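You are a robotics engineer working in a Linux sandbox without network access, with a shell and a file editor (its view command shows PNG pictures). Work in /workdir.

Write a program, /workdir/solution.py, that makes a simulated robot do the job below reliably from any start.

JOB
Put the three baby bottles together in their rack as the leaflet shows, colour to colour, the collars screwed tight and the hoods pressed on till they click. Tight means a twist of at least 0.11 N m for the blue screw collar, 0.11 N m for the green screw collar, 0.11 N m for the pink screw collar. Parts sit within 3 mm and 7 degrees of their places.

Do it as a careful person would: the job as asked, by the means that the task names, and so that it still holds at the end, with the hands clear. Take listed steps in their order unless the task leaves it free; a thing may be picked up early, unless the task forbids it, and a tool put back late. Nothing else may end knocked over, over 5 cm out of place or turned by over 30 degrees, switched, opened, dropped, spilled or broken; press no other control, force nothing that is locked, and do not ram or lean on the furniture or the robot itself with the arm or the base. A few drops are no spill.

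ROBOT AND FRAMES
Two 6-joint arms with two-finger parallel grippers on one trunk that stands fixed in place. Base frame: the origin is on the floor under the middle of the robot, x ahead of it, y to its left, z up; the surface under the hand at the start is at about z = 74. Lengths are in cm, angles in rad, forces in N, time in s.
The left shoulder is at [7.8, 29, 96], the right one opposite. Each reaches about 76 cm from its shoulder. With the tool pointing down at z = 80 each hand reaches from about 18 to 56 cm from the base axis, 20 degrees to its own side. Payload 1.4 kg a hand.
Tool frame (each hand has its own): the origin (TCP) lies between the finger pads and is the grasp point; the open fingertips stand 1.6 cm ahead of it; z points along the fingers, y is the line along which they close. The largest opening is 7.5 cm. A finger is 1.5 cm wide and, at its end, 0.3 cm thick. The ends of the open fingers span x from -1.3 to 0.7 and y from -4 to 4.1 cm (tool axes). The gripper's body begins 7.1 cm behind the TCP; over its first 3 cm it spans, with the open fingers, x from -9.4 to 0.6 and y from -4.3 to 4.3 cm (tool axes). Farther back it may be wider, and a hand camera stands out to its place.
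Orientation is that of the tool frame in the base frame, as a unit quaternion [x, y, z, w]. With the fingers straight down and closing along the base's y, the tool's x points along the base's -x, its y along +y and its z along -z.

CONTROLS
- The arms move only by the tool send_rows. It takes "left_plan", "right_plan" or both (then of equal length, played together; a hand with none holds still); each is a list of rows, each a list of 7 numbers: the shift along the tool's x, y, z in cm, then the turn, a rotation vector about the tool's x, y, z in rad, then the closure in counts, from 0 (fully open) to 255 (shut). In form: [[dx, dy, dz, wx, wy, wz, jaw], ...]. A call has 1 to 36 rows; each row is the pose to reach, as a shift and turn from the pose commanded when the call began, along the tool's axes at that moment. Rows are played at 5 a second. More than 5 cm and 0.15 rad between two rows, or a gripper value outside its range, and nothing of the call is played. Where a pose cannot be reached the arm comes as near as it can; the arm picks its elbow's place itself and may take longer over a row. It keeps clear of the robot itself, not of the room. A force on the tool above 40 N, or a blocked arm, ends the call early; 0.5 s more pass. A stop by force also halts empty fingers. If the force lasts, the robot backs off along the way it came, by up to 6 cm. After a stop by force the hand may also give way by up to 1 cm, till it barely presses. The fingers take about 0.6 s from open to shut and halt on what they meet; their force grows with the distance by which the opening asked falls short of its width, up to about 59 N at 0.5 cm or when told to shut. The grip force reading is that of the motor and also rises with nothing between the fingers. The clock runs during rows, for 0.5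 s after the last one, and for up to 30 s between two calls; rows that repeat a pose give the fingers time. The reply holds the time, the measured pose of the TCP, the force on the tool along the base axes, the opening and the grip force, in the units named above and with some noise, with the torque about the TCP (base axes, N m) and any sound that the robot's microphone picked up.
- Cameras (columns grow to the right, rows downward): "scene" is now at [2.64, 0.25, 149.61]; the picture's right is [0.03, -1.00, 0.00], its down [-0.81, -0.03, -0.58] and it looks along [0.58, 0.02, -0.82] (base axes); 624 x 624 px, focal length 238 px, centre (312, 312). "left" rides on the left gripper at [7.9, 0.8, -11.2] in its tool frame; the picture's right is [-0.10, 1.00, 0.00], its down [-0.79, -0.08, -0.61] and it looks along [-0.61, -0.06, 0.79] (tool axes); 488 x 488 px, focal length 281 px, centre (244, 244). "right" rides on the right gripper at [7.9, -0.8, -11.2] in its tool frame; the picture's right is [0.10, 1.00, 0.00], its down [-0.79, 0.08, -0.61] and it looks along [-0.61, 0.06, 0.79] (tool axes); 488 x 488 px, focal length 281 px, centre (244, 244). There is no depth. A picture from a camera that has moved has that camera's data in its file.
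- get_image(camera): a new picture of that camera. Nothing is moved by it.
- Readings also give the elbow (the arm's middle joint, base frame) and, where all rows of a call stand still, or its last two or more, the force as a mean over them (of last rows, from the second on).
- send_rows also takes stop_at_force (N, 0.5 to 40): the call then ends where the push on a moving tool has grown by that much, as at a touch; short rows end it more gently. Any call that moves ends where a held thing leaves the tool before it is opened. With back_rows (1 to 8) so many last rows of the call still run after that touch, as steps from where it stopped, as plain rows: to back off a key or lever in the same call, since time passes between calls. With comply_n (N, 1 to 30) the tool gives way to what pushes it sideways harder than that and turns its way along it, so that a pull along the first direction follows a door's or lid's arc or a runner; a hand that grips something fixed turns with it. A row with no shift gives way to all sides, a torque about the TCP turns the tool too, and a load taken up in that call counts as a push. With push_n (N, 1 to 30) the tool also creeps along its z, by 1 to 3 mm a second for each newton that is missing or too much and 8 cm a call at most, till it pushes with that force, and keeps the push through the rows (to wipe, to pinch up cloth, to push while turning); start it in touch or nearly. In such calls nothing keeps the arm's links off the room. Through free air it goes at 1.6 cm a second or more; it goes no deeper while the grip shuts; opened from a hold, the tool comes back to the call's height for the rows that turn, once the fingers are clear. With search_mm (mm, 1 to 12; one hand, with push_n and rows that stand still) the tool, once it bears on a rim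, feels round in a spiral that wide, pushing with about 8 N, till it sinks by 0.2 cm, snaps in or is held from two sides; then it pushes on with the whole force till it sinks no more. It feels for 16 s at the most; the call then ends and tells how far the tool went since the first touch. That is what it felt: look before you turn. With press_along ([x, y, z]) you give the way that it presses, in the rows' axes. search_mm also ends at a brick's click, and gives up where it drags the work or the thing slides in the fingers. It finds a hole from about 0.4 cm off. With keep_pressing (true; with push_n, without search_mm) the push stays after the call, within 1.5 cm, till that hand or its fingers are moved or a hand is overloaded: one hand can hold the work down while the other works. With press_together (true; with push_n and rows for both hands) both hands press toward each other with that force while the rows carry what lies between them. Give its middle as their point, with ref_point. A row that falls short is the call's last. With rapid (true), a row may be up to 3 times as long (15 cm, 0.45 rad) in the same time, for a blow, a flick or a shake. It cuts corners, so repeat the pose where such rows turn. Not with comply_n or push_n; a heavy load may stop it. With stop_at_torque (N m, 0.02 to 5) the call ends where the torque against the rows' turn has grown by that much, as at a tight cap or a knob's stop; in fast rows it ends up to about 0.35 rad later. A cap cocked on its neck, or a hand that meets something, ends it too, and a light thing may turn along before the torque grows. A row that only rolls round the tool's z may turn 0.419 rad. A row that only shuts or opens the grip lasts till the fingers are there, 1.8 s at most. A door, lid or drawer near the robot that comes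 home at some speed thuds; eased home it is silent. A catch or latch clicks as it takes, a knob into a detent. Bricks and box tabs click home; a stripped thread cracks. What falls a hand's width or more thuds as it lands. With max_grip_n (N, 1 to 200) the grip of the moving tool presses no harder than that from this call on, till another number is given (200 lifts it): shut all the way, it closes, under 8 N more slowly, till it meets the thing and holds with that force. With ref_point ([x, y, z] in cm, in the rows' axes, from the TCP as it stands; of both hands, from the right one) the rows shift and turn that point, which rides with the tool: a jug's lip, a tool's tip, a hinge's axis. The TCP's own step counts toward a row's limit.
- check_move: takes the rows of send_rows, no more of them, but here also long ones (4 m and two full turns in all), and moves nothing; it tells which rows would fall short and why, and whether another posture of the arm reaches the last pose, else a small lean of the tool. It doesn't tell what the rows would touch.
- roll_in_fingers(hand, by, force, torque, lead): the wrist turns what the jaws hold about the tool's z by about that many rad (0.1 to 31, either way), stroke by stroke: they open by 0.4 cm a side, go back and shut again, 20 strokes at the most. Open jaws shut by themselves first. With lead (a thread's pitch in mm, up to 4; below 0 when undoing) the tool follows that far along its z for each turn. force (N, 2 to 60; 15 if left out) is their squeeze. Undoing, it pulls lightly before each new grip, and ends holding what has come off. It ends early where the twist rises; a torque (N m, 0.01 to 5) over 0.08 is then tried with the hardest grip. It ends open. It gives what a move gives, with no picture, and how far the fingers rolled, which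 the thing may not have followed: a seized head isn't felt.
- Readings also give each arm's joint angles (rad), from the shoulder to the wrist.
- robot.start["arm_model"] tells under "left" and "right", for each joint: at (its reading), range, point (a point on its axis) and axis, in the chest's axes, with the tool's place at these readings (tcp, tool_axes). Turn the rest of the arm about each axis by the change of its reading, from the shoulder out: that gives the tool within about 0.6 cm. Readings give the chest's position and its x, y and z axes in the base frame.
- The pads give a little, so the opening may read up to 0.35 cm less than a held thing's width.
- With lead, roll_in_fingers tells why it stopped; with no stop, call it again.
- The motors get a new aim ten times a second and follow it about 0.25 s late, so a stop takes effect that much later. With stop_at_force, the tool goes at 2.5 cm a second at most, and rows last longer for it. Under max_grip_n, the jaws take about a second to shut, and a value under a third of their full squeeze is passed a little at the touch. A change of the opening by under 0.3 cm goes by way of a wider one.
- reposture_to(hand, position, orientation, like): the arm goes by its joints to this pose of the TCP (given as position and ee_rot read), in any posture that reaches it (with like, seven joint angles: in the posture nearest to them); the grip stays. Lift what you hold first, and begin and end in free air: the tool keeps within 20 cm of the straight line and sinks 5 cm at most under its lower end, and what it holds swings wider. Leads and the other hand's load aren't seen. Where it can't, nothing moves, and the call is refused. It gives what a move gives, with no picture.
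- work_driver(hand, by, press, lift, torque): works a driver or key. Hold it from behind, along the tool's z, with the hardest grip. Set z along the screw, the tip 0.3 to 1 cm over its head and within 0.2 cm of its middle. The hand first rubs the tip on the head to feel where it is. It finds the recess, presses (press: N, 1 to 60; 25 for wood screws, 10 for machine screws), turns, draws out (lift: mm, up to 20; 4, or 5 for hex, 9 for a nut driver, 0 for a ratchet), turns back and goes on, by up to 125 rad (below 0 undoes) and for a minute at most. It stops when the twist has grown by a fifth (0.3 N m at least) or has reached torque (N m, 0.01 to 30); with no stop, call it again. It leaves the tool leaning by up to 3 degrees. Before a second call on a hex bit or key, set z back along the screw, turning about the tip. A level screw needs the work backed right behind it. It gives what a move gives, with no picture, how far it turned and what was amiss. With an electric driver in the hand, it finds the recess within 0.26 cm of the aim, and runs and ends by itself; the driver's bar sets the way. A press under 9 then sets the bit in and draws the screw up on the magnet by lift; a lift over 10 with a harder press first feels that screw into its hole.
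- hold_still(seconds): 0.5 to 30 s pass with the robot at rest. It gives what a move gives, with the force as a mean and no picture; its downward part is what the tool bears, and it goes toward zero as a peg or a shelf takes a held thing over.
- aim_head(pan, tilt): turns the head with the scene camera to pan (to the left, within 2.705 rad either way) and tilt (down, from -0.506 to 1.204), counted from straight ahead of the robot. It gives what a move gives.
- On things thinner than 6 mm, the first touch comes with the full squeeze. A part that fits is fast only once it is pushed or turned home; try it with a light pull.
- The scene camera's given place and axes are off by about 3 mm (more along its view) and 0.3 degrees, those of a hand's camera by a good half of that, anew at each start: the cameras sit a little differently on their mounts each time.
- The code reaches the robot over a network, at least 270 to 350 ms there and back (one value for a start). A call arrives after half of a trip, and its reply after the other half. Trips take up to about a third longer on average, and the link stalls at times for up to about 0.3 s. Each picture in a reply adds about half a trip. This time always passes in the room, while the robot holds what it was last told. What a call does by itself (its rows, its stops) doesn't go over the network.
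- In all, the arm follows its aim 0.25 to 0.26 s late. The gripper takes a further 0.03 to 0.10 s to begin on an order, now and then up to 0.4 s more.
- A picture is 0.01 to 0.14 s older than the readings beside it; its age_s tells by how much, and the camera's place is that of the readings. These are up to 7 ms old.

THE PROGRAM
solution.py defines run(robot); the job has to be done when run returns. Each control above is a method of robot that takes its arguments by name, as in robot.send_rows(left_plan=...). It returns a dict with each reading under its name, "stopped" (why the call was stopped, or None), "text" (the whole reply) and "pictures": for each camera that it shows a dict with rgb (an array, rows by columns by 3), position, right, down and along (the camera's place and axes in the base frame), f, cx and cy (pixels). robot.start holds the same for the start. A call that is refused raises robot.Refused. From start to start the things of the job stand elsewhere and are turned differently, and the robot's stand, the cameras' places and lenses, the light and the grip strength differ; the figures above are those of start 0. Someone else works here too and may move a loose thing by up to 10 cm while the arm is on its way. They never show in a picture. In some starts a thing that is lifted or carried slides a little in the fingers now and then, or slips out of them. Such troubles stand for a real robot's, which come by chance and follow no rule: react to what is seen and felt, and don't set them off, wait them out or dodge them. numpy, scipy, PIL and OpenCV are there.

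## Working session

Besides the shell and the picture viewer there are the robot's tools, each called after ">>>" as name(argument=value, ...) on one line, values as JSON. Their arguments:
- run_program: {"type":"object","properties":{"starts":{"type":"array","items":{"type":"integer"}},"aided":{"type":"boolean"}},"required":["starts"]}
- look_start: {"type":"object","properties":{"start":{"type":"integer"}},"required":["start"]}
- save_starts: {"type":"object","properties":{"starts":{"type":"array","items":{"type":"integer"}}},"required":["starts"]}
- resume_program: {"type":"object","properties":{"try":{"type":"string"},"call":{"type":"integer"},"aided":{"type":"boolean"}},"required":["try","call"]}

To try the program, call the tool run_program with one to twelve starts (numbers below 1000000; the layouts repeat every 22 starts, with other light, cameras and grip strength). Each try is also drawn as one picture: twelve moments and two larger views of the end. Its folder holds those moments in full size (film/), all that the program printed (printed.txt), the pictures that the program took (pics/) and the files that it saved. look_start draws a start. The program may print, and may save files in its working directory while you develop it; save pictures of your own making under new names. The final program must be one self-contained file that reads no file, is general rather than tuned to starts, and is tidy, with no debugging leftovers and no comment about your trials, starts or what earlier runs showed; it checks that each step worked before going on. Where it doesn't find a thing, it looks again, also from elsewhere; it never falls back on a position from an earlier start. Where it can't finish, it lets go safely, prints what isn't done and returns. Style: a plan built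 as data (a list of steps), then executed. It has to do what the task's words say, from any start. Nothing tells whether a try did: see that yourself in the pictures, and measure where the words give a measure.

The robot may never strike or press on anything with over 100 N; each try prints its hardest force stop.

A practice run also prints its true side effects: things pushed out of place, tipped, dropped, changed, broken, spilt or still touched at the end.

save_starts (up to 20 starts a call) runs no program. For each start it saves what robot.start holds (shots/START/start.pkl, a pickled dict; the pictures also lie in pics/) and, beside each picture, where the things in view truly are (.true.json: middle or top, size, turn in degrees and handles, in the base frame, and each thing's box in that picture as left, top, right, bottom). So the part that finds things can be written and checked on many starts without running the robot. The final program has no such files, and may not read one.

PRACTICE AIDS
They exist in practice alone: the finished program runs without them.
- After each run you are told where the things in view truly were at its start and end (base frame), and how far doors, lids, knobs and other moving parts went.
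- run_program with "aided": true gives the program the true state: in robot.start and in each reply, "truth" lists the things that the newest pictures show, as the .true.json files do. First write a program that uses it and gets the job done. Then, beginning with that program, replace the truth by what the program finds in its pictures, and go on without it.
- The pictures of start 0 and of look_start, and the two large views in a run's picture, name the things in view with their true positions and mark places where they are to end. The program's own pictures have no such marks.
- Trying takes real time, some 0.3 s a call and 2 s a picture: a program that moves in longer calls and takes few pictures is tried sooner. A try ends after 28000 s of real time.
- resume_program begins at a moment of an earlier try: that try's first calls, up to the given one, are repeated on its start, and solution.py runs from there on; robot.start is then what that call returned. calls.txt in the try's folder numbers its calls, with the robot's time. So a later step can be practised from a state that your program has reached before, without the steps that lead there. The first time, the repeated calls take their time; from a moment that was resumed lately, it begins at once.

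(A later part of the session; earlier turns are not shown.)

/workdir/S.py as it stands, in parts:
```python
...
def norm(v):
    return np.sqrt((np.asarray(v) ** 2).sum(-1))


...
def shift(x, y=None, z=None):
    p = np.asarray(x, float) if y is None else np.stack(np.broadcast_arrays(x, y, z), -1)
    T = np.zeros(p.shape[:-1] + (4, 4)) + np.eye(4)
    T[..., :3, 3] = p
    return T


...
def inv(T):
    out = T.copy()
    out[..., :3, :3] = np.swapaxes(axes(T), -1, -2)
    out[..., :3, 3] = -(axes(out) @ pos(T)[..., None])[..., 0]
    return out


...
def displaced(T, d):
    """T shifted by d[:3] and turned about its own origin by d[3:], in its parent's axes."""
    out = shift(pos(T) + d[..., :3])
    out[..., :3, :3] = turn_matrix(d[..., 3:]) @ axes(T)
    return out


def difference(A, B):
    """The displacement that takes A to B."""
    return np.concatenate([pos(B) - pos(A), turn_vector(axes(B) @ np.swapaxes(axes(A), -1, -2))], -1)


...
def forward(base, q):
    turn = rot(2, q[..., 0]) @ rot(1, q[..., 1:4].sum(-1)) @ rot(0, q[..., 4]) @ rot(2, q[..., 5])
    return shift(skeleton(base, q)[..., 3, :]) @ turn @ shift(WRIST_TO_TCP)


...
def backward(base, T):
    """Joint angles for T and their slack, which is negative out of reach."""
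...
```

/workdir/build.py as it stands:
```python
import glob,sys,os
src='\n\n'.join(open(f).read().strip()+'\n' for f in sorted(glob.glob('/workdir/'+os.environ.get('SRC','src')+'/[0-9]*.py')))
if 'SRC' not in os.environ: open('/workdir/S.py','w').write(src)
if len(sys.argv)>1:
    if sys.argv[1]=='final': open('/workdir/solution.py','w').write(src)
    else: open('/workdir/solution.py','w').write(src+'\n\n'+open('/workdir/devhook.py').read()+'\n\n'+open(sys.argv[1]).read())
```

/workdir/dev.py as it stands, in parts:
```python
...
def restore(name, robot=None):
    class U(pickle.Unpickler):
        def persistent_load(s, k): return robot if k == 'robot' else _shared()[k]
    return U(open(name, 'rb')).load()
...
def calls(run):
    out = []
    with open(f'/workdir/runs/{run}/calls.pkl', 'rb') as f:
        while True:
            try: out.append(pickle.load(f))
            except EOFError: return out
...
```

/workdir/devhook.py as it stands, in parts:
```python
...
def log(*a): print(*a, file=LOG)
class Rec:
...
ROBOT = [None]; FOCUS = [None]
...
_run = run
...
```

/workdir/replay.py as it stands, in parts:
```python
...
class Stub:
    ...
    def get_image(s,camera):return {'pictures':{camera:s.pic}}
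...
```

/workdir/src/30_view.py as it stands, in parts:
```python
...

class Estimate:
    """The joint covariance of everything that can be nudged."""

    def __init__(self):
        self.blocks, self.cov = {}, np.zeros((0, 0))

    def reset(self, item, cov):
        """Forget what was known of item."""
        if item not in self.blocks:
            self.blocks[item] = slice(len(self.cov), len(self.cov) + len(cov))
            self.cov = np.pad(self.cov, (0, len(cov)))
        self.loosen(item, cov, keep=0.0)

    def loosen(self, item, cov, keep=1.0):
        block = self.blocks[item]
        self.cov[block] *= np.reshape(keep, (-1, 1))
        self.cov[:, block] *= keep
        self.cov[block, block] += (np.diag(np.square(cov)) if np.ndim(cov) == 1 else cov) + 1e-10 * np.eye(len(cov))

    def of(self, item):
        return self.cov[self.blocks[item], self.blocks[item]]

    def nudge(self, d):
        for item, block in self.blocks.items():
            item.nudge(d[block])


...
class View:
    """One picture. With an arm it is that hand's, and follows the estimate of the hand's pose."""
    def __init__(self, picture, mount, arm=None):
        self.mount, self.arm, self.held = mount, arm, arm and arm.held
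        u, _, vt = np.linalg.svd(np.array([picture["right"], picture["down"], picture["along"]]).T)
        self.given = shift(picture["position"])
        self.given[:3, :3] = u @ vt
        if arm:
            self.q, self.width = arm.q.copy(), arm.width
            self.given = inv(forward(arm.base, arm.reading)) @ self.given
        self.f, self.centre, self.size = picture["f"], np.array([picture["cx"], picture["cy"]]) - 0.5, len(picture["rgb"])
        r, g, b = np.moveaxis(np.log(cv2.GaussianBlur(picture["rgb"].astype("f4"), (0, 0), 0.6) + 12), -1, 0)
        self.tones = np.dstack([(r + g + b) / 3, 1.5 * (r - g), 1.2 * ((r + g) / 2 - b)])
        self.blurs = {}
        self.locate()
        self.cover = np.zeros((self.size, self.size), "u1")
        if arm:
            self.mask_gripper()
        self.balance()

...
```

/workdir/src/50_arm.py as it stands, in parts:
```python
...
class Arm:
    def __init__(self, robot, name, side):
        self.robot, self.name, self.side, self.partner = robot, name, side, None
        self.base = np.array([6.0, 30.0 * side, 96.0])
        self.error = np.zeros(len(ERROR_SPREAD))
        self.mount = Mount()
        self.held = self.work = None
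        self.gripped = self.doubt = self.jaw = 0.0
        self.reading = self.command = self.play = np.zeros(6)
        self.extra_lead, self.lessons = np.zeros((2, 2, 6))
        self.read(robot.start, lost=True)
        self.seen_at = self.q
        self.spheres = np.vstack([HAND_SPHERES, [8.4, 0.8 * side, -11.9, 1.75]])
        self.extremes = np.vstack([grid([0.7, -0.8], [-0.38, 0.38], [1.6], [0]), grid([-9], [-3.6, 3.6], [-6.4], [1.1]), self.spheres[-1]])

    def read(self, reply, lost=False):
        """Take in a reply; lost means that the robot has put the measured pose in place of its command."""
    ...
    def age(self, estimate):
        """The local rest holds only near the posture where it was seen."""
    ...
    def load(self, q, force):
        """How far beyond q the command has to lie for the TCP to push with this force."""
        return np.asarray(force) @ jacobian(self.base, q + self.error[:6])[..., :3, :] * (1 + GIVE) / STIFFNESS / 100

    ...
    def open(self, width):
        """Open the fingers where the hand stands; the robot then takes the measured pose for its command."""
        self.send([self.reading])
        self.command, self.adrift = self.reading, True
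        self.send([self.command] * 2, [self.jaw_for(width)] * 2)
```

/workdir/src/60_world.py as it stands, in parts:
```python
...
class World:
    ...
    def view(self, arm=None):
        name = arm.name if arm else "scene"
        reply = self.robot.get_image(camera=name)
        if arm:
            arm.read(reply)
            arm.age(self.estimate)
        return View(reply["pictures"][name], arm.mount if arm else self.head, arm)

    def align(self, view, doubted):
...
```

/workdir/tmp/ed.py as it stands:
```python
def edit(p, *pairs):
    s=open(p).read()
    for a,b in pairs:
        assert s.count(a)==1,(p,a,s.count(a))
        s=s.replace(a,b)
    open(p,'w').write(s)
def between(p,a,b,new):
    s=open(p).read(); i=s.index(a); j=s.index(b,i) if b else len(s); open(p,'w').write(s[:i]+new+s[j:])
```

>>> run_program(starts=[23,25,28,31,33,36], aided=true)

```text
start 23: the program crashed; ended at 13 s after 8 calls; force stops 0; side effects: none; picture: runs/029_start23/film.png
truly, at the start (base frame, cm): blue baby bottle middle [35.0, 38.1, 78.9], turned -171.0 degrees; vent tube middle [64.2, 31.0, 75.3], turned 21.0 degrees; vent insert middle [62.9, 18.3, 75.7], turned -136.0 degrees; bottle teat middle [32.9, -11.6, 76.3], turned 18.0 degrees; green baby bottle middle [50.1, 22.6, 79.7], turned 150.0 degrees; vent tube middle [38.0, -4.5, 75.3], turned 52.0 degrees; vent insert middle [59.7, 0.2, 74.9], turned 106.0 degrees; bottle teat middle [73.2, -36.3, 76.3], turned 74.0 degrees; pink baby bottle middle [37.7, 6.6, 79.7], turned 5.0 degrees; vent tube middle [45.9, 31.3, 75.7], turned 135.0 degrees; vent insert middle [61.3, -14.9, 74.9], turned 49.0 degrees; bottle teat middle [33.9, -21.6, 76.3], turned 132.0 degrees; blue screw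 collar middle [52.7, -34.5, 76.1], turned 53.0 degrees; blue teat hood middle [41.2, -50.3, 77.2], turned -79.0 degrees; green screw collar middle [41.4, -19.5, 75.3], turned -5.0 degrees; green teat hood middle [61.5, -52.0, 77.2], turned 135.0 degrees
truly, at the end (base frame, cm): vent insert middle [62.9, 18.3, 75.7], turned -136.0 degrees; bottle teat middle [32.9, -11.6, 76.3], turned 18.0 degrees; green baby bottle middle [50.1, 22.6, 79.7], turned 150.0 degrees; vent tube middle [38.0, -4.5, 75.3], turned 52.0 degrees; vent insert middle [59.7, 0.2, 74.9], turned 106.0 degrees; bottle teat middle [73.2, -36.3, 76.3], turned 74.0 degrees; pink baby bottle middle [37.7, 6.6, 79.7], turned 5.0 degrees; vent tube middle [45.9, 31.3, 75.7], turned 135.0 degrees; vent insert middle [61.3, -14.9, 74.9], turned 49.0 degrees; bottle teat middle [33.9, -21.6, 76.3], turned 132.0 degrees; blue screw collar middle [52.7, -34.5, 76.1], turned 53.0 degrees; blue teat hood middle [41.2, -50.3, 77.2], turned -79.0 degrees; green screw collar middle [41.4, -19.5, 75.3], turned -5.0 degrees; green teat hood middle [61.5, -52.0, 77.2], turned 135.0 degrees; pink screw collar middle [52.5, -62.1, 75.3], turned 163.0 degrees; pink teat hood middle [39.7, -42.4, 77.2], turned -113.0 degrees
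Traceback (most recent call last):
  File "solution.py", line 2106, in run
    ROBOT[0] = Rec(robot); _run(ROBOT[0]); log('END', f't={ROBOT[0].t} cpu={_time.process_time():.0f}', 'MB', __import__('resource').getrusage(0).ru_maxrss // 1024)
                           ~~~~^^^^^^^^^^
  File "solution.py", line 1988, in run
    trouble = attempt(job, "survey")
  File "solution.py", line 2101, in attempt
    r = _attempt(job, skill, *a)
  File "solution.py", line 1962, in attempt
    getattr(job, skill)(*arguments)
    ~~~~~~~~~~~~~~~~~~~^^^^^^^^^^^^
  File "solution.py", line 1620, in survey
    return self.search([view])
           ~~~~~~~~~~~^^^^^^^^
  File "solution.py", line 2075, in g
    r = f(*a, **k)
  File "solution.py", line 1638, in search
    fit = world.peer(arm, *look)
  File "solution.py", line 1301, in peer
    return self.look(arm)
           ~~~~~~~~~^^^^^
  File "solution.py", line 1192, in look
    fit = self.align(self.view(arm), thing)
                     ~~~~~~~~~^^^^^
  File "solution.py", line 2050, in view
    v = _view(s, arm); p = PIC[0] = rob.last['pictures'][arm.name if arm else 'scene']
  File "solution.py", line 1157, in view
    arm.read(reply)
    ~~~~~~~~^^^^^^^
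  File "solution.py", line 897, in read
    angles = np.delete(reply[self.name + "_joint angles"], 2)
                       ~~~~~^^^^^^^^^^^^^^^^^^^^^^^^^^^^^
KeyError: 'left_joint angles'

start 25: the program crashed; ended at 14 s after 8 calls; force stops 0; side effects: none; picture: runs/029_start25/film.png
truly, at the start (base frame, cm): blue baby bottle middle [57.0, 6.1, 78.9], turned 0.0 degrees; vent tube middle [35.0, 28.7, 76.1], turned -42.0 degrees; vent insert middle [37.6, -1.0, 74.9], turned 62.0 degrees; bottle teat middle [30.2, -7.4, 76.3], turned 20.0 degrees; green baby bottle middle [44.9, 41.3, 78.9], turned 50.0 degrees; vent tube middle [37.2, 15.1, 76.1], turned 12.0 degrees; vent insert middle [52.9, 11.6, 75.7], turned 168.0 degrees; bottle teat middle [27.0, -30.8, 76.8], turned 144.0 degrees; pink baby bottle middle [29.2, 12.0, 79.7], turned 164.0 degrees; vent tube middle [43.5, 31.3, 76.1], turned 134.0 degrees; vent insert middle [38.0, 43.3, 74.9], turned 99.0 degrees; bottle teat middle [50.6, -39.3, 77.1], turned 133.0 degrees; blue screw collar middle [60.6, -41.9, 75.7], turned 72.0 degrees; blue teat hood middle [51.9, -47.4, 77.2], turned 26.0 degrees; green screw collar middle [37.2, -36.2, 76.1], turned -65.0 degrees; green teat hood middle [56.6, -19.1, 76.4], turned -52.0 degrees
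truly, at the end (base frame, cm): blue baby bottle middle [57.0, 6.1, 78.9], turned 0.0 degrees; vent tube middle [35.0, 28.7, 76.1], turned -42.0 degrees; vent insert middle [37.6, -1.0, 74.9], turned 62.0 degrees; bottle teat middle [30.2, -7.4, 76.3], turned 20.0 degrees; green baby bottle middle [44.9, 41.3, 78.9], turned 50.0 degrees; vent tube middle [37.2, 15.1, 76.1], turned 12.0 degrees; vent insert middle [52.9, 11.6, 75.7], turned 168.0 degrees; bottle teat middle [27.0, -30.8, 76.8], turned 144.0 degrees; pink baby bottle middle [29.2, 12.0, 79.7], turned 164.0 degrees; vent tube middle [43.5, 31.3, 76.1], turned 134.0 degrees; vent insert middle [38.0, 43.3, 74.9], turned 99.0 degrees; bottle teat middle [50.6, -39.3, 77.1], turned 133.0 degrees; blue screw collar middle [60.6, -41.9, 75.7], turned 72.0 degrees; blue teat hood middle [51.9, -47.4, 77.2], turned 26.0 degrees; green screw collar middle [37.2, -36.2, 76.1], turned -65.0 degrees; green teat hood middle [56.6, -19.1, 76.4], turned -52.0 degrees
Traceback (most recent call last):
  File "solution.py", line 2106, in run
    ROBOT[0] = Rec(robot); _run(ROBOT[0]); log('END', f't={ROBOT[0].t} cpu={_time.process_time():.0f}', 'MB', __import__('resource').getrusage(0).ru_maxrss // 1024)
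                           ~~~~^^^^^^^^^^
  File "solution.py", line 1988, in run
    trouble = attempt(job, "survey")
  File "solution.py", line 2101, in attempt
    r = _attempt(job, skill, *a)
  File "solution.py", line 1962, in attempt
    getattr(job, skill)(*arguments)
    ~~~~~~~~~~~~~~~~~~~^^^^^^^^^^^^
  File "solution.py", line 1620, in survey
    return self.search([view])
           ~~~~~~~~~~~^^^^^^^^
  File "solution.py", line 2075, in g
    r = f(*a, **k)
  File "solution.py", line 1638, in search
    fit = world.peer(arm, *look)
  File "solution.py", line 1301, in peer
    return self.look(arm)
           ~~~~~~~~~^^^^^
  File "solution.py", line 1192, in look
    fit = self.align(self.view(arm), thing)
                     ~~~~~~~~~^^^^^
  File "solution.py", line 2050, in view
    v = _view(s, arm); p = PIC[0] = rob.last['pictures'][arm.name if arm else 'scene']
  File "solution.py", line 1157, in view
    arm.read(reply)
    ~~~~~~~~^^^^^^^
  File "solution.py", line 897, in read
    angles = np.delete(reply[self.name + "_joint angles"], 2)
                       ~~~~~^^^^^^^^^^^^^^^^^^^^^^^^^^^^^
KeyError: 'left_joint angles'

start 28: the program crashed; ended at 14 s after 8 calls; force stops 0; side effects: none; picture: runs/029_start28/film.png
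truly, at the start (base frame, cm): blue baby bottle middle [28.9, -0.3, 78.9], turned 140.0 degrees; vent tube middle [21.6, 25.0, 75.7], turned 132.0 degrees; vent insert middle [21.2, 35.5, 74.9], turned 146.0 degrees; bottle teat middle [42.8, -33.1, 77.1], turned 59.0 degrees; green baby bottle middle [49.8, 24.7, 79.7], turned 145.0 degrees; vent tube middle [26.1, 42.1, 75.7], turned -172.0 degrees; vent insert middle [34.8, 24.3, 75.7], turned -77.0 degrees; bottle teat middle [42.9, -40.6, 77.1], turned 152.0 degrees; pink baby bottle middle [32.1, 35.4, 79.7], turned 86.0 degrees; vent tube middle [35.4, 9.7, 75.3], turned -13.0 degrees; bottle teat middle [50.9, -8.1, 76.3], turned 89.0 degrees; blue screw collar middle [68.7, -42.3, 75.3], turned -5.0 degrees; blue teat hood middle [57.5, -32.4, 76.4], turned -46.0 degrees; green screw collar middle [30.9, -31.8, 76.1], turned 23.0 degrees; green teat hood middle [52.1, -48.0, 76.4], turned -87.0 degrees; pink screw collar middle [31.2, -10.5, 75.3], turned 105.0 degrees
truly, at the end (base frame, cm): blue baby bottle middle [28.9, -0.3, 78.9], turned 140.0 degrees; vent tube middle [21.6, 25.0, 75.7], turned 132.0 degrees; vent insert middle [21.2, 35.5, 74.9], turned 146.0 degrees; bottle teat middle [42.8, -33.1, 77.1], turned 59.0 degrees; green baby bottle middle [49.8, 24.7, 79.7], turned 145.0 degrees; vent tube middle [26.1, 42.1, 75.7], turned -172.0 degrees; vent insert middle [34.8, 24.3, 75.7], turned -77.0 degrees; bottle teat middle [42.9, -40.6, 77.1], turned 152.0 degrees; pink baby bottle middle [32.1, 35.4, 79.7], turned 86.0 degrees; vent tube middle [35.4, 9.7, 75.3], turned -13.0 degrees; bottle teat middle [50.9, -8.1, 76.3], turned 89.0 degrees; blue screw collar middle [68.7, -42.3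, 75.3], turned -5.0 degrees; blue teat hood middle [57.5, -32.4, 76.4], turned -46.0 degrees; green screw collar middle [30.9, -31.8, 76.1], turned 23.0 degrees; green teat hood middle [52.1, -48.0, 76.4], turned -87.0 degrees; pink screw collar middle [31.2, -10.5, 75.3], turned 105.0 degrees
Traceback (most recent call last):
  File "solution.py", line 2106, in run
    ROBOT[0] = Rec(robot); _run(ROBOT[0]); log('END', f't={ROBOT[0].t} cpu={_time.process_time():.0f}', 'MB', __import__('resource').getrusage(0).ru_maxrss // 1024)
                           ~~~~^^^^^^^^^^
  File "solution.py", line 1988, in run
    trouble = attempt(job, "survey")
  File "solution.py", line 2101, in attempt
    r = _attempt(job, skill, *a)
  File "solution.py", line 1962, in attempt
    getattr(job, skill)(*arguments)
    ~~~~~~~~~~~~~~~~~~~^^^^^^^^^^^^
  File "solution.py", line 1620, in survey
    return self.search([view])
           ~~~~~~~~~~~^^^^^^^^
  File "solution.py", line 2075, in g
    r = f(*a, **k)
  File "solution.py", line 1638, in search
    fit = world.peer(arm, *look)
  File "solution.py", line 1301, in peer
    return self.look(arm)
           ~~~~~~~~~^^^^^
  File "solution.py", line 1192, in look
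    fit = self.align(self.view(arm), thing)
                     ~~~~~~~~~^^^^^
  File "solution.py", line 2050, in view
    v = _view(s, arm); p = PIC[0] = rob.last['pictures'][arm.name if arm else 'scene']
  File "solution.py", line 1157, in view
    arm.read(reply)
    ~~~~~~~~^^^^^^^
  File "solution.py", line 897, in read
    angles = np.delete(reply[self.name + "_joint angles"], 2)
                       ~~~~~^^^^^^^^^^^^^^^^^^^^^^^^^^^^^
KeyError: 'left_joint angles'

start 31: the program crashed; ended at 13 s after 8 calls; force stops 0; side effects: none; picture: runs/029_start31/film.png
truly, at the start (base frame, cm): blue baby bottle middle [77.1, 18.5, 78.9], turned -32.0 degrees; vent tube middle [36.9, -15.5, 75.3], turned -131.0 degrees; vent insert middle [38.5, 1.1, 75.7], turned 158.0 degrees; bottle teat middle [60.5, -26.1, 76.3], turned 10.0 degrees; green baby bottle middle [58.3, 2.2, 79.7], turned 3.0 degrees; vent tube middle [60.7, -13.5, 75.3], turned -21.0 degrees; vent insert middle [52.0, 2.2, 75.7], turned -74.0 degrees; bottle teat middle [63.4, -64.4, 76.3], turned 2.0 degrees; pink baby bottle middle [34.5, -5.7, 78.9], turned -159.0 degrees; vent tube middle [44.7, 27.2, 75.6], turned 134.0 degrees; vent insert middle [66.7, 31.7, 74.9], turned 60.0 degrees; bottle teat middle [42.4, -38.0, 77.1], turned -54.0 degrees; blue screw collar middle [40.6, -65.2, 75.3], turned 28.0 degrees; blue teat hood middle [41.3, -53.4, 77.2], turned 176.0 degrees; green screw collar middle [32.5, -23.5, 75.3], turned 13.0 degrees; green teat hood middle [57.0, -41.6, 77.2], turned -130.0 degrees
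truly, at the end (base frame, cm): blue baby bottle middle [77.1, 18.5, 78.9], turned -32.0 degrees; vent tube middle [36.9, -15.5, 75.3], turned -131.0 degrees; vent insert middle [38.5, 1.1, 75.7], turned 158.0 degrees; bottle teat middle [60.5, -26.1, 76.3], turned 10.0 degrees; green baby bottle middle [58.3, 2.2, 79.7], turned 3.0 degrees; vent tube middle [60.7, -13.5, 75.3], turned -21.0 degrees; vent insert middle [52.0, 2.2, 75.7], turned -74.0 degrees; bottle teat middle [63.4, -64.4, 76.3], turned 2.0 degrees; pink baby bottle middle [34.5, -5.7, 78.9], turned -159.0 degrees; vent tube middle [44.7, 27.2, 75.6], turned 134.0 degrees; bottle teat middle [42.4, -38.0, 77.1], turned -54.0 degrees; blue screw collar middle [40.6, -65.2, 75.3], turned 28.0 degrees; blue teat hood middle [41.3, -53.4, 77.2], turned 176.0 degrees; green screw collar middle [32.5, -23.5, 75.3], turned 13.0 degrees; green teat hood middle [57.0, -41.6, 77.2], turned -130.0 degrees; pink screw collar middle [33.3, -32.0, 75.3], turned -53.0 degrees
Traceback (most recent call last):
  File "solution.py", line 2106, in run
    ROBOT[0] = Rec(robot); _run(ROBOT[0]); log('END', f't={ROBOT[0].t} cpu={_time.process_time():.0f}', 'MB', __import__('resource').getrusage(0).ru_maxrss // 1024)
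                           ~~~~^^^^^^^^^^
  File "solution.py", line 1988, in run
    trouble = attempt(job, "survey")
  File "solution.py", line 2101, in attempt
    r = _attempt(job, skill, *a)
  File "solution.py", line 1962, in attempt
    getattr(job, skill)(*arguments)
    ~~~~~~~~~~~~~~~~~~~^^^^^^^^^^^^
  File "solution.py", line 1620, in survey
    return self.search([view])
           ~~~~~~~~~~~^^^^^^^^
  File "solution.py", line 2075, in g
    r = f(*a, **k)
  File "solution.py", line 1638, in search
    fit = world.peer(arm, *look)
  File "solution.py", line 1301, in peer
    return self.look(arm)
           ~~~~~~~~~^^^^^
  File "solution.py", line 1192, in look
    fit = self.align(self.view(arm), thing)
                     ~~~~~~~~~^^^^^
  File "solution.py", line 2050, in view
    v = _view(s, arm); p = PIC[0] = rob.last['pictures'][arm.name if arm else 'scene']
  File "solution.py", line 1157, in view
    arm.read(reply)
    ~~~~~~~~^^^^^^^
  File "solution.py", line 897, in read
    angles = np.delete(reply[self.name + "_joint angles"], 2)
                       ~~~~~^^^^^^^^^^^^^^^^^^^^^^^^^^^^^
KeyError: 'left_joint angles'

start 33: the program crashed; ended at 14 s after 8 calls; force stops 0; side effects: none; picture: runs/029_start33/film.png
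truly, at the start (base frame, cm): blue baby bottle middle [67.0, 19.2, 76.5], turned -93.0 degrees; vent tube middle [58.9, 34.5, 75.3], turned -88.0 degrees; vent insert middle [50.6, 27.8, 75.7], turned 120.0 degrees; bottle teat middle [36.5, -44.1, 77.1], turned -137.0 degrees; green baby bottle middle [58.1, -3.4, 78.9], turned -114.0 degrees; vent tube middle [32.4, -11.1, 75.3], turned 105.0 degrees; vent insert middle [28.9, 35.1, 74.9], turned 169.0 degrees; bottle teat middle [45.8, -59.3, 76.3], turned -92.0 degrees; pink baby bottle middle [50.8, 10.5, 79.7], turned 100.0 degrees; vent tube middle [33.8, 22.2, 76.1], turned -126.0 degrees; bottle teat middle [45.6, -48.0, 77.1], turned 104.0 degrees; blue screw collar middle [35.9, -33.1, 76.1], turned -1.0 degrees; blue teat hood middle [34.7, -19.7, 76.4], turned -169.0 degrees; green screw collar middle [54.8, -63.5, 75.3], turned 33.0 degrees; green teat hood middle [37.2, -58.6, 76.4], turned 106.0 degrees; pink screw collar middle [59.6, -45.6, 75.9], turned 56.0 degrees
truly, at the end (base frame, cm): blue baby bottle middle [67.0, 19.2, 76.5], turned -93.0 degrees; vent tube middle [58.9, 34.5, 75.3], turned -88.0 degrees; vent insert middle [50.6, 27.8, 75.7], turned 120.0 degrees; bottle teat middle [36.5, -44.1, 77.1], turned -137.0 degrees; green baby bottle middle [58.1, -3.4, 78.9], turned -114.0 degrees; vent tube middle [32.4, -11.1, 75.3], turned 105.0 degrees; vent insert middle [28.9, 35.1, 74.9], turned 169.0 degrees; bottle teat middle [45.8, -59.3, 76.3], turned -92.0 degrees; pink baby bottle middle [50.8, 10.5, 79.7], turned 100.0 degrees; vent tube middle [33.8, 22.2, 76.1], turned -126.0 degrees; vent insert middle [57.4, 13.1, 75.7], turned 118.0 degrees; bottle teat middle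 [45.6, -48.0, 77.1], turned 104.0 degrees; blue screw collar middle [35.9, -33.1, 76.1], turned -1.0 degrees; blue teat hood middle [34.7, -19.7, 76.4], turned -169.0 degrees; green screw collar middle [54.8, -63.5, 75.3], turned 33.0 degrees; green teat hood middle [37.2, -58.6, 76.4], turned 106.0 degrees
Traceback (most recent call last):
  File "solution.py", line 2106, in run
    ROBOT[0] = Rec(robot); _run(ROBOT[0]); log('END', f't={ROBOT[0].t} cpu={_time.process_time():.0f}', 'MB', __import__('resource').getrusage(0).ru_maxrss // 1024)
                           ~~~~^^^^^^^^^^
  File "solution.py", line 1988, in run
    trouble = attempt(job, "survey")
  File "solution.py", line 2101, in attempt
    r = _attempt(job, skill, *a)
  File "solution.py", line 1962, in attempt
    getattr(job, skill)(*arguments)
    ~~~~~~~~~~~~~~~~~~~^^^^^^^^^^^^
  File "solution.py", line 1620, in survey
    return self.search([view])
           ~~~~~~~~~~~^^^^^^^^
  File "solution.py", line 2075, in g
    r = f(*a, **k)
  File "solution.py", line 1638, in search
    fit = world.peer(arm, *look)
  File "solution.py", line 1301, in peer
    return self.look(arm)
           ~~~~~~~~~^^^^^
  File "solution.py", line 1192, in look
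    fit = self.align(self.view(arm), thing)
                     ~~~~~~~~~^^^^^
  File "solution.py", line 2050, in view
    v = _view(s, arm); p = PIC[0] = rob.last['pictures'][arm.name if arm else 'scene']
  File "solution.py", line 1157, in view
    arm.read(reply)
    ~~~~~~~~^^^^^^^
  File "solution.py", line 897, in read
    angles = np.delete(reply[self.name + "_joint angles"], 2)
                       ~~~~~^^^^^^^^^^^^^^^^^^^^^^^^^^^^^
KeyError: 'left_joint angles'

start 36: the program crashed; ended at 14 s after 8 calls; force stops 0; side effects: none; picture: runs/029_start36/film.png
truly, at the start (base frame, cm): blue baby bottle middle [36.8, 34.4, 79.7], turned -129.0 degrees; vent tube middle [60.5, 17.6, 75.7], turned -108.0 degrees; vent insert middle [53.9, -4.8, 74.9], turned 144.0 degrees; bottle teat middle [40.7, -56.8, 76.3], turned -25.0 degrees; green baby bottle middle [61.5, 48.5, 78.9], turned -89.0 degrees; vent tube middle [57.6, 4.2, 75.8], turned -72.0 degrees; vent insert middle [37.1, 13.7, 75.7], turned -13.0 degrees; bottle teat middle [29.2, -6.6, 76.3], turned 26.0 degrees; pink baby bottle middle [33.9, 3.5, 78.9], turned 64.0 degrees; vent insert middle [53.5, 46.1, 74.9], turned 89.0 degrees; bottle teat middle [36.5, -15.2, 76.3], turned -112.0 degrees; blue screw collar middle [28.8, -51.7, 75.7], turned 63.0 degrees; blue teat hood middle [72.5, -39.3, 76.4], turned 7.0 degrees; green screw collar middle [46.3, -45.3, 76.1], turned -125.0 degrees; green teat hood middle [56.4, -47.5, 77.2], turned 110.0 degrees; pink screw collar middle [30.5, -34.2, 76.1], turned 59.0 degrees
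truly, at the end (base frame, cm): blue baby bottle middle [36.8, 34.4, 79.7], turned -129.0 degrees; vent tube middle [60.5, 17.6, 75.7], turned -108.0 degrees; vent insert middle [53.9, -4.8, 74.9], turned 144.0 degrees; bottle teat middle [40.7, -56.8, 76.3], turned -25.0 degrees; vent tube middle [57.6, 4.2, 75.8], turned -72.0 degrees; vent insert middle [37.1, 13.7, 75.7], turned -13.0 degrees; bottle teat middle [29.2, -6.6, 76.3], turned 26.0 degrees; pink baby bottle middle [33.9, 3.5, 78.9], turned 64.0 degrees; vent tube middle [56.2, 29.3, 76.1], turned -24.0 degrees; bottle teat middle [36.5, -15.2, 76.3], turned -112.0 degrees; blue screw collar middle [28.8, -51.7, 75.7], turned 63.0 degrees; blue teat hood middle [72.5, -39.3, 76.4], turned 7.0 degrees; green screw collar middle [46.3, -45.3, 76.1], turned -125.0 degrees; green teat hood middle [56.4, -47.5, 77.2], turned 110.0 degrees; pink screw collar middle [30.5, -34.2, 76.1], turned 59.0 degrees; pink teat hood middle [29.5, -18.4, 76.4], turned -5.0 degrees
Traceback (most recent call last):
  File "solution.py", line 2106, in run
    ROBOT[0] = Rec(robot); _run(ROBOT[0]); log('END', f't={ROBOT[0].t} cpu={_time.process_time():.0f}', 'MB', __import__('resource').getrusage(0).ru_maxrss // 1024)
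                           ~~~~^^^^^^^^^^
  File "solution.py", line 1988, in run
    trouble = attempt(job, "survey")
  File "solution.py", line 2101, in attempt
    r = _attempt(job, skill, *a)
  File "solution.py", line 1962, in attempt
    getattr(job, skill)(*arguments)
    ~~~~~~~~~~~~~~~~~~~^^^^^^^^^^^^
  File "solution.py", line 1620, in survey
    return self.search([view])
           ~~~~~~~~~~~^^^^^^^^
  File "solution.py", line 2075, in g
    r = f(*a, **k)
  File "solution.py", line 1638, in search
    fit = world.peer(arm, *look)
  File "solution.py", line 1301, in peer
    return self.look(arm)
           ~~~~~~~~~^^^^^
  File "solution.py", line 1192, in look
    fit = self.align(self.view(arm), thing)
                     ~~~~~~~~~^^^^^
  File "solution.py", line 2050, in view
    v = _view(s, arm); p = PIC[0] = rob.last['pictures'][arm.name if arm else 'scene']
  File "solution.py", line 1157, in view
    arm.read(reply)
    ~~~~~~~~^^^^^^^
  File "solution.py", line 897, in read
    angles = np.delete(reply[self.name + "_joint angles"], 2)
                       ~~~~~^^^^^^^^^^^^^^^^^^^^^^^^^^^^^
KeyError: 'left_joint angles'
```

```bash
cd /workdir && for d in runs/029_*; do echo == $d; grep -E "TROUBLE|END|FOUND" $d/log.txt | cut -c1-220 | head -30; done
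```

```text
== runs/029_start23
== runs/029_start25
== runs/029_start28
== runs/029_start31
== runs/029_start33
== runs/029_start36
```

```bash
cd /workdir && cat > tmp/creep.py <<'E'
from dev import *
out={}
for f in sorted(glob.glob('/workdir/runs/025_start4/snap/*.pkl')):
    w, arm, p, truth = restore(f)
    if not arm: continue
    u, _, vt = np.linalg.svd(np.array([p["right"], p["down"], p["along"]]).T)
    G = shift(p['position']); G[:3,:3]=u@vt
    out.setdefault(arm.name,[]).append(inv(forward(arm.base, arm.q))@G)
for k,v in out.items():
    v=np.array(v); d=difference(v[:1],v); d-=np.median(d,0)
    print(k,len(v),'std',d.std(0)*[1,1,1,1e3,1e3,1e3],'max',abs(d).max(0)*[1,1,1,1e3,1e3,1e3]); print(np.percentile(norm(d[:,:3]),[50,75,90,97]))
print(p.keys())
E
cd tmp && PYTHONPATH=$PYTHONPATH:/workdir python3 creep.py; sed -n 1,12p /workdir/runs/029_start23/calls.txt | cut -c1-200
```

```text
left 260 std [0.05 0.04 0.05 1.33 2.5  1.76] max [ 0.19  0.16  0.29  6.01 10.38  9.27]
[0.05 0.08 0.14 0.16]
right 119 std [0.05 0.05 0.04 1.7  2.21 1.42] max [0.14 0.12 0.14 5.68 6.74 8.47]
[0.07 0.1  0.14 0.14]
dict_keys(['position', 'right', 'down', 'along', 'f', 'cx', 'cy', 'age_s', 'rgb'])
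1 0.9 s reposture_to
2 3.4 s send_rows
3 4.4 s reposture_to
4 6.8 s send_rows
5 8.2 s aim_head
6 8.4 s get_image
7 12.3 s send_rows
8 12.6 s get_image
```

```bash
cd /workdir && cat > tmp/creep.py <<'E'
from dev import *
C={c['n']:c for c in calls('025_start4')}
rows=[]
for f in sorted(glob.glob('/workdir/runs/025_start4/snap/*.pkl')):
    w, arm, p, truth = restore(f)
    if not arm or arm.name!='left': continue
    u, _, vt = np.linalg.svd(np.array([p["right"], p["down"], p["along"]]).T)
    G = shift(p['position']); G[:3,:3]=u@vt
    rows.append((int(f[-8:-4]),arm.q,G,arm.base))
print(p['right'],p['position'])
v=np.array([inv(forward(b,q))@G for n,q,G,b in rows]); lens=displaced(v[0],np.median(difference(v[:1],v),0)); print(lens)
for n,q,G,b in rows[5:75]:
    dq=backward(b,G@inv(lens))[0]-q; c=C.get(n-1)
    print(n,np.round(dq*1e3,1), '' if c is None else (len(c['path']), np.round((c['path'][-1]-c['q0'])*1e3).astype(int), np.round((c['q']-c['path'][-1])*1e3).astype(int)))
E
cd tmp && PYTHONPATH=$PYTHONPATH:/workdir python3 creep.py
```

```text
[0.49 0.87 0.04] [ 37.11  16.25 100.78]
[[ -0.1   -0.79  -0.61   7.83]
 [  1.    -0.08  -0.06   0.78]
 [ -0.    -0.61   0.79 -11.29]
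 [  0.     0.     0.     1.  ]]
28 [-1.7  0.1 -0.2 -0.7 -1.4 -2.3] (9, array([ 235,  932,   97, -337,  -15,  -36]), array([-3,  1,  7,  4, -2,  4]))
30 [-0.4 -2.2  4.1 -2.6  0.1  0.2] (8, array([  27,   31,  183, -270,   -3,   14]), array([-4,  3, -3,  3, -3, -3]))
34 [-0.8 -0.8  1.   0.4  0.4 -0.1] (5, array([  0, -71, -66, 138,   0,   0]), array([-1, -3,  6, -7,  1, -3]))
36 [ 1.2 -1.   0.   1.3  1.6  4.5] (11, array([-826,  486, -857,  416,  -22,  224]), array([-8, -5, 13, -5, -1, -3]))
38 [-0.1  0.9 -2.2  2.3 -0.8 -1.4] (5, array([  11,  -40,  154, -141,   28,   11]), array([-4,  0,  8, -6,  0,  1]))
42 [ 0.4 -0.6  1.1  0.   0.1  0.5] (3, array([ 0,  0,  4,  0,  0, -8]), array([ 0, -1, -1, -4,  2,  0]))
45 [ 0.6 -1.5  2.9 -1.3  0.3  0.8] (8, array([  6,  28,  45, -73,   9, -13]), array([ 0,  7, -9,  3,  5,  0]))
49 [-0.9 -0.2 -5.   3.3 -0.5 -1.6] (7, array([   0,  -49, -157,  206,    0,    0]), array([ 1, -1, -7,  2, -1,  2]))
51 [-0.8 -2.2  1.  -4.6 -0.6 -1. ] (12, array([ 863, -936, 1293, -530,  -25, -219]), array([-2,  3,  1,  4, -5, -7]))
53 [-2.5 -1.2  0.6 -0.4 -3.1 -2.7] (8, array([  16,  110,  145, -304,    8,   -1]), array([ 0,  0, -4,  1,  2, -4]))
57 [-3.8 -2.   1.6 -0.  -2.1 -1.9] (5, array([   0, -106,  -85,  190,    0,    0]), array([-1, -1, -1, -1,  0, -2]))
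59 [-0.6 -3.8  2.7 -6.  -1.7  0.2] (16, array([-1036,   875, -1290,   435,    30,    60]), array([ 1,  7, -5, 12,  4, -4]))
61 [-0.1  1.3 -2.4  1.9  0.6 -1.6] (4, array([   7,  -48,  164, -174,   17,    9]), array([ 2,  3,  4, -4, -1,  1]))
63 [ 0.6 -2.  -2.9  1.1 -0.4 -1.9] (3, array([  0,  -8,   0,   0,   0, -19]), array([-1,  1,  1, -1,  0,  6]))
68 [-0.2 -0.5  0.7 -0.4 -1.   0.7] (9, array([ -4,  33,  44, -70,  -1,  31]), array([ -3,   7,  -8,  -3,   0, -10]))
72 [ 1.  -0.7  1.5 -0.3  1.9  0.3] (7, array([   0,  -57, -142,  199,    0,    0]), array([ 1,  1, -9,  7, -2,  1]))
74 [-0.3 -3.6  0.3 -7.1  0.6  0.2] (14, array([ 793,  172, -203, -313,  -63, -109]), array([  4,   4,  -7,  18, -10,  -2]))
76 [-1.1  0.5 -0.3  2.1 -0.1  0.6] (9, array([   4,  254, -275,   49,  -11,   23]), array([  0,   1,  10, -11,  -8,  -2]))
82 [ -0.4   2.2 -12.3   6.2  -1.5   0.2] (5, array([   0,    7, -173,  166,    0,    0]), array([ 1, 11, 20, -5,  1,  0]))
84 [ 0.8  1.9 -2.6 -2.8  2.5  2.3] (18, array([-915, -504,  875, -415,  242,  330]), array([-7, 13, -7, 19, -3, -1]))
86 [ 0.5  1.5 -3.   2.8 -1.4 -2.2] (4, array([  4,  34,   9, -52,  -1,  -4]), array([-2,  3, -6,  5, -2,  3]))
89 [ 0.6  1.6 -2.1  1.1 -0.7 -0.7] (3, array([  0,   0,   0, -10,   0, -10]), array([ 0,  0,  0,  1, -1,  1]))
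92 [-0.5  1.5 -0.3 -1.4 -0.6 -0.6] (8, array([  2,  27,  53, -89,  11,  10]), array([-2, -5, -4,  5,  2, -2]))
94 [ 1.2  0.8  0.3 -1.6  1.9  1.3] (5, array([  1, -40, -11,  46,   2,  11]), array([  0,  14, -18,  16,  -3,  -5]))
98 [ 0.9  1.5 -0.2 -1.9  1.3  0.5] (3, array([0, 3, 0, 0, 0, 3]), array([ 0,  2, -4,  4,  0,  3]))
102 [ 0.9  1.3 -1.9  0.7  2.   1.3] (9, array([   1,   25,   69, -109,    6,   13]), array([ -2,  -1, -11,  15,  -3,  -6]))
104 [ 0.3  1.7 -3.8  3.6 -0.9  1.3] (4, array([ -1, -34, -25,  59,  -6,   6]), array([ -1,   0,   9, -11,  -1,  -2]))
108 [ 0.3  2.  -2.8  1.5 -1.4  1.8] (3, array([0, 0, 0, 0, 0, 9]), array([ 1,  1, -1,  1,  2, -2]))
110 [ 0.2  2.  -2.4 -0.2 -0.3 -0.6] (8, array([ -3,  42,  24, -65, -17, -27]), array([-2, -6, -4, 14,  1, -8]))
112 [ 0.6  3.1 -6.   5.5  1.4  0.7] (4, array([ -4, -31, -29,  60, -13,   5]), array([ 5, -6,  5, -5,  1, -2]))
116 [ 0.5  2.  -3.5  3.3  0.2 -2.7] (3, array([ 0,  3,  0,  0,  0, -4]), array([ 0,  1,  0, -2,  3, -2]))
119 [-0.3  1.8 -1.1 -0.3 -1.8 -2.1] (9, array([  0,  41,  34, -77,  -7, -17]), array([ 0, -8, -4, 16,  2,  0]))
122 [-0.1  2.7 -5.7  4.8  0.2  1. ] 
124 [-0.8  0.8 -0.7 -5.7 -0.7  0.3] (17, array([ 999, -352,  644, -312, -176, -261]), array([ 0, -2,  8, 11, -2,  1]))
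130 [-0.9  0.1  0.5  3.  -1.5 -1.1] (3, array([   2,   78, -192,  320,   -3,   -7]), array([-1, -2, -1,  0, -4, -1]))
132 [-1.3  1.  -0.5 -0.9 -1.4  0.1] (8, array([   5,   92,  128, -271,   25,   -5]), array([-1,  0, -4,  4, -6, -3]))
136 [-0.7 -1.1  1.6  0.1 -0.9  0.2] (5, array([  0, -74, -66, 140,   0,   0]), array([ 0,  3,  0, -3,  0,  0]))
138 [ 0.4 -2.3  0.5 -8.  -0.   1. ] (17, array([-1020,   379,  -686,   297,    32,    18]), array([ -3,  20, -25,  28,   5,  -2]))
140 [ 0.3  1.  -0.4 -1.8  0.7 -1.1] (5, array([  11,  -28,  158, -192,   13,    5]), array([ 1,  5, -4,  7, -2,  0]))
144 [ 0.5  1.6 -2.4  1.7  1.   1.7] (3, array([ 0, -4,  0, -6,  0,  0]), array([ 0, -2,  1, -4, -1,  0]))
149 [ 0.1  0.5 -0.5  1.  -1.2 -1.4] (8, array([  0,  27,  45, -74,   5,  12]), array([ -1,  10, -10,  -7,   8,  -1]))
151 [-0.5  2.4 -4.9  4.6 -1.5 -0.3] (5, array([ -3, -61,  15,  31, -13,   3]), array([-1, -3,  0, 13,  0,  0]))
155 [ 0.4  1.1 -1.8  1.3  0.1 -0. ] (3, array([  0,   0,   0,   0,   0, -12]), array([-1, -1,  2, -2, -2,  0]))
160 [-0.7 -0.3  2.8 -5.5  0.6  0.9] (9, array([  -2,   10,  103, -141,    1,   24]), array([ -1,   9, -18,  10,   9,  -1]))
162 [ 0.3  0.9 -3.   3.3  0.7  0.2] (5, array([  2, -53,   1,  44,   3,   0]), array([ 4, -1, -2, -3,  4,  2]))
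166 [ 0.3  2.1 -4.6  4.  -0.7  1.1] (3, array([0, 0, 0, 5, 0, 0]), array([ 0,  0, -1,  3,  0, -1]))
168 [-0.4  1.4 -1.8 -1.4 -2.1 -0.7] (9, array([   2,   13,  103, -148,   -2,  -18]), array([ -2,   9, -13,   2,  -1,  -3]))
170 [ 0.7  3.1 -5.   4.8  2.   0.8] (5, array([  2, -67,  27,  18,   2,   0]), array([-2, -1,  5,  1, -1,  0]))
173 [0.4 0.1 0.4 0.2 1.  1.9] (3, array([ 0, -4,  0,  0,  0,  0]), array([ 0,  3, -4,  4, -1, -1]))
175 [-0.2  1.3 -2.1  1.  -0.6  0.6] (9, array([   5,   33,   56, -103,    8,  -10]), array([ -2,   9, -10,  -2,   3,  -2]))
178 [-0.2  1.  -1.2  0.2 -0.6  0.4] 
180 [ 0.4  2.5 -4.5  2.9  0.9  0.2] (6, array([-190,  203, -266,  -51,  -40,  -68]), array([-2, 14,  1,  5,  0, -1]))
181 [-0.5  1.9 -3.6 -4.8 -3.1 -0.2] 
183 [ 0.6  2.9 -5.7  8.1  1.4  1.3] (2, array([ -8, -10, -26,  85, -11,   6]), array([ 4,  4,  1, -1, -3, -3]))
223 [ 1.6  3.  -3.8  4.4  1.7  3. ] (12, array([ -363,   442,  1010, -1180,   279,   857]), array([-2,  0, -3,  5, -1,  2]))
225 [ 2.   2.6 -2.   1.3  2.9  2.1] (7, array([ -98,  160,   58, -235, -122, -143]), array([-5, -1,  1,  1, -7, -3]))
230 [ 0.3  1.4 -0.8  0.6 -0.1  1.3] (5, array([   0, -165,  -56,  221,    0,    0]), array([  2,   3, -11,   0,   0,   0]))
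232 [-1.9 -0.7 -3.  -2.8 -1.  -6.3] (25, array([  448,   656, -1188,  1149,   683, -1973]), array([-1,  5,  8, -4, -7,  3]))
234 [-2.  -2.1 -1.7 -1.8 -3.2 -7. ] (6, array([-126,  -99,  151, -250,    2, -259]), array([ 0,  8, -8,  5, -2,  5]))
238 [-1.8 -1.  -4.1  2.7 -3.8 -2.7] (8, array([  -1,   79,  110, -201,    3,  -12]), array([ -1,   8, -17,  15,   3,  -1]))
242 [-1.7 -2.4 -1.4 -0.2 -2.6 -4.9] (3, array([ 0,  3,  0,  0,  0, -4]), array([ 0, -3,  4, -3,  0, -1]))
244 [-1.8 -1.7 -2.4  0.2 -3.6 -5.1] (9, array([  2,  50,  40, -98,   3,  -5]), array([ 3,  4,  4, -4, 23,  0]))
248 [-1.9 -0.2 -4.6  2.6 -1.6 -3. ] (3, array([  0, -47, -22,  69,   0,   0]), array([ 2, -4,  5, -2, -1, -2]))
255 [-3.1 -2.4  2.6 -4.1 -2.  -0.3] (10, array([-281,  607,  840, -789,   -2,   31]), array([8, 4, 6, 0, 1, 2]))
257 [-0.8 -1.   1.2 -0.  -1.  -1.5] (6, array([ -34,  150,   27, -159,  -12,  -21]), array([ 4,  1,  5, -5, -1,  3]))
261 [-1.3 -0.8 -0.9  3.1 -1.6 -1.7] (5, array([   0, -143,  -45,  188,    0,    0]), array([ 1,  7, -2, -8,  0,  3]))
263 [-3.  -0.3 -2.  -2.6 -1.6 -3.6] (17, array([  383,    83,  -144,    67,    78, -1419]), array([ 1,  3,  1, 10, -6,  5]))
269 [ 2.5  0.9 -2.6 -0.9 -0.2  3.6] (28, array([-420,    3,  -13,   -6, -183, 2757]), array([ 1, 12,  3,  2, -4, -7]))
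271 [ 1.6  1.3 -2.7  3.8 -0.9  1. ] (6, array([ -62,  105,   64, -178,  -40,   -4]), array([ 3,  4, -7,  7,  0, -5]))
275 [ 3.1  1.8 -3.3  5.1  0.1  1.5] (5, array([   0, -124,  -38,  163,    0,    0]), array([ 2,  1, -1, -1,  0,  4]))
```

```bash
cd /workdir && python3 - <<'E'
import sys; sys.path.insert(0,'tmp')
from ed import *
edit('src/60_world.py',
 ("""        reply = self.robot.get_image(camera=name)
        if arm:
            arm.read(reply)
            arm.age(self.estimate)
        return View(reply["pictures"][name], arm.mount if arm else self.head, arm)""",
  """        if arm:
            arm.age(self.estimate)
        return View(self.robot.get_image(camera=name)["pictures"][name], arm.mount if arm else self.head, arm)"""))
edit('src/30_view.py',
 ("""        u, _, vt = np.linalg.svd(np.array([picture["right"], picture["down"], picture["along"]]).T)
        self.given = shift(picture["position"])
        self.given[:3, :3] = u @ vt
        if arm:
            self.q, self.width = arm.q.copy(), arm.width
            self.given = inv(forward(arm.base, arm.reading)) @ self.given
""", """        self.given = arm.camera if arm else camera_pose(picture)
        if arm:
            self.q, self.width = arm.q.copy(), arm.width
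"""),
 ("class Estimate:", '''def camera_pose(picture):
    u, _, vt = np.linalg.svd(np.array([picture["right"], picture["down"], picture["along"]]).T)
    pose = shift(picture["position"])
    pose[:3, :3] = u @ vt
    return pose


class Estimate:'''))
edit('src/50_arm.py',
 ("        self.seen_at = self.q\n        self.spheres", "        self.seen_at = self.q\n        self.camera = inv(forward(self.base, self.reading)) @ camera_pose(robot.start[\"pictures\"][name])\n        self.spheres"))
E
python3 build.py tmp/none.py && cat > tmp/t.py <<'E'
from dev import *
for s in range(0,8):
    st=pickle.load(open(f'/workdir/shots/{s}/start.pkl','rb'))
    class R: start=st
    w=World(R)
    if s==0: c0=[a.camera for a in w.arms]
    print([difference(c,a.camera)*[1,1,1,1e3,1e3,1e3] for c,a in zip(c0,w.arms)])
print(c0)
E
cd tmp && python3 t.py 2>&1 | tail -22
```

```text
[array([0., 0., 0., 0., 0., 0.]), array([0., 0., 0., 0., 0., 0.])]
[array([-0.1 , -0.05,  0.04, -0.08,  0.83,  3.03]), array([-0.09, -0.07, -0.02,  1.98,  0.73,  1.42])]
[array([-0.1 ,  0.09,  0.02, -1.54, -1.12,  0.53]), array([-0.13,  0.05, -0.06, -0.09, -1.13, -2.37])]
[array([-0.03,  0.08,  0.  ,  0.9 , -0.99,  1.78]), array([-0.12,  0.12, -0.03,  2.19, -0.93,  0.02])]
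[array([-0.11,  0.  ,  0.02, -2.08, -1.32,  1.17]), array([-0.15, -0.07, -0.03, -1.58, -1.33, -2.28])]
[array([-0.12,  0.01,  0.05, -1.62, -1.59,  2.8 ]), array([-0.15, -0.07, -0.02, -1.06, -1.46, -0.77])]
[array([-0.05, -0.05, -0.01, -0.07, -0.52,  2.08]), array([-0.04, -0.1 , -0.04, -0.12, -1.91, -0.76])]
[array([-0.03,  0.03,  0.01, -1.43, -2.33,  0.61]), array([-0.04,  0.05, -0.  , -0.32, -1.87, -0.62])]
[array([[ -0.1 ,  -0.79,  -0.61,   7.96],
       [  1.  ,  -0.08,  -0.06,   0.75],
       [  0.  ,  -0.61,   0.79, -11.33],
       [  0.  ,   0.  ,   0.  ,   1.  ]]), array([[  0.1 ,  -0.79,  -0.61,   7.99],
       [  1.  ,   0.08,   0.06,  -0.77],
       [ -0.  ,  -0.61,   0.79, -11.19],
       [  0.  ,   0.  ,   0.  ,   1.  ]])]
```

```bash
cd /workdir && python3 - <<'E'
import sys; sys.path.insert(0,'tmp')
from ed import *
edit('devhook.py', ("    ROBOT[0] = Rec(robot); _run(ROBOT[0]); log(", """    ROBOT[0] = Rec(robot)
    try: _run(ROBOT[0])
    except Exception as e: log('CRASH', traceback.format_exc()); print('CRASH', repr(e))
    log("""))
E
python3 build.py tmp/none.py
```

```text
(no output)
```

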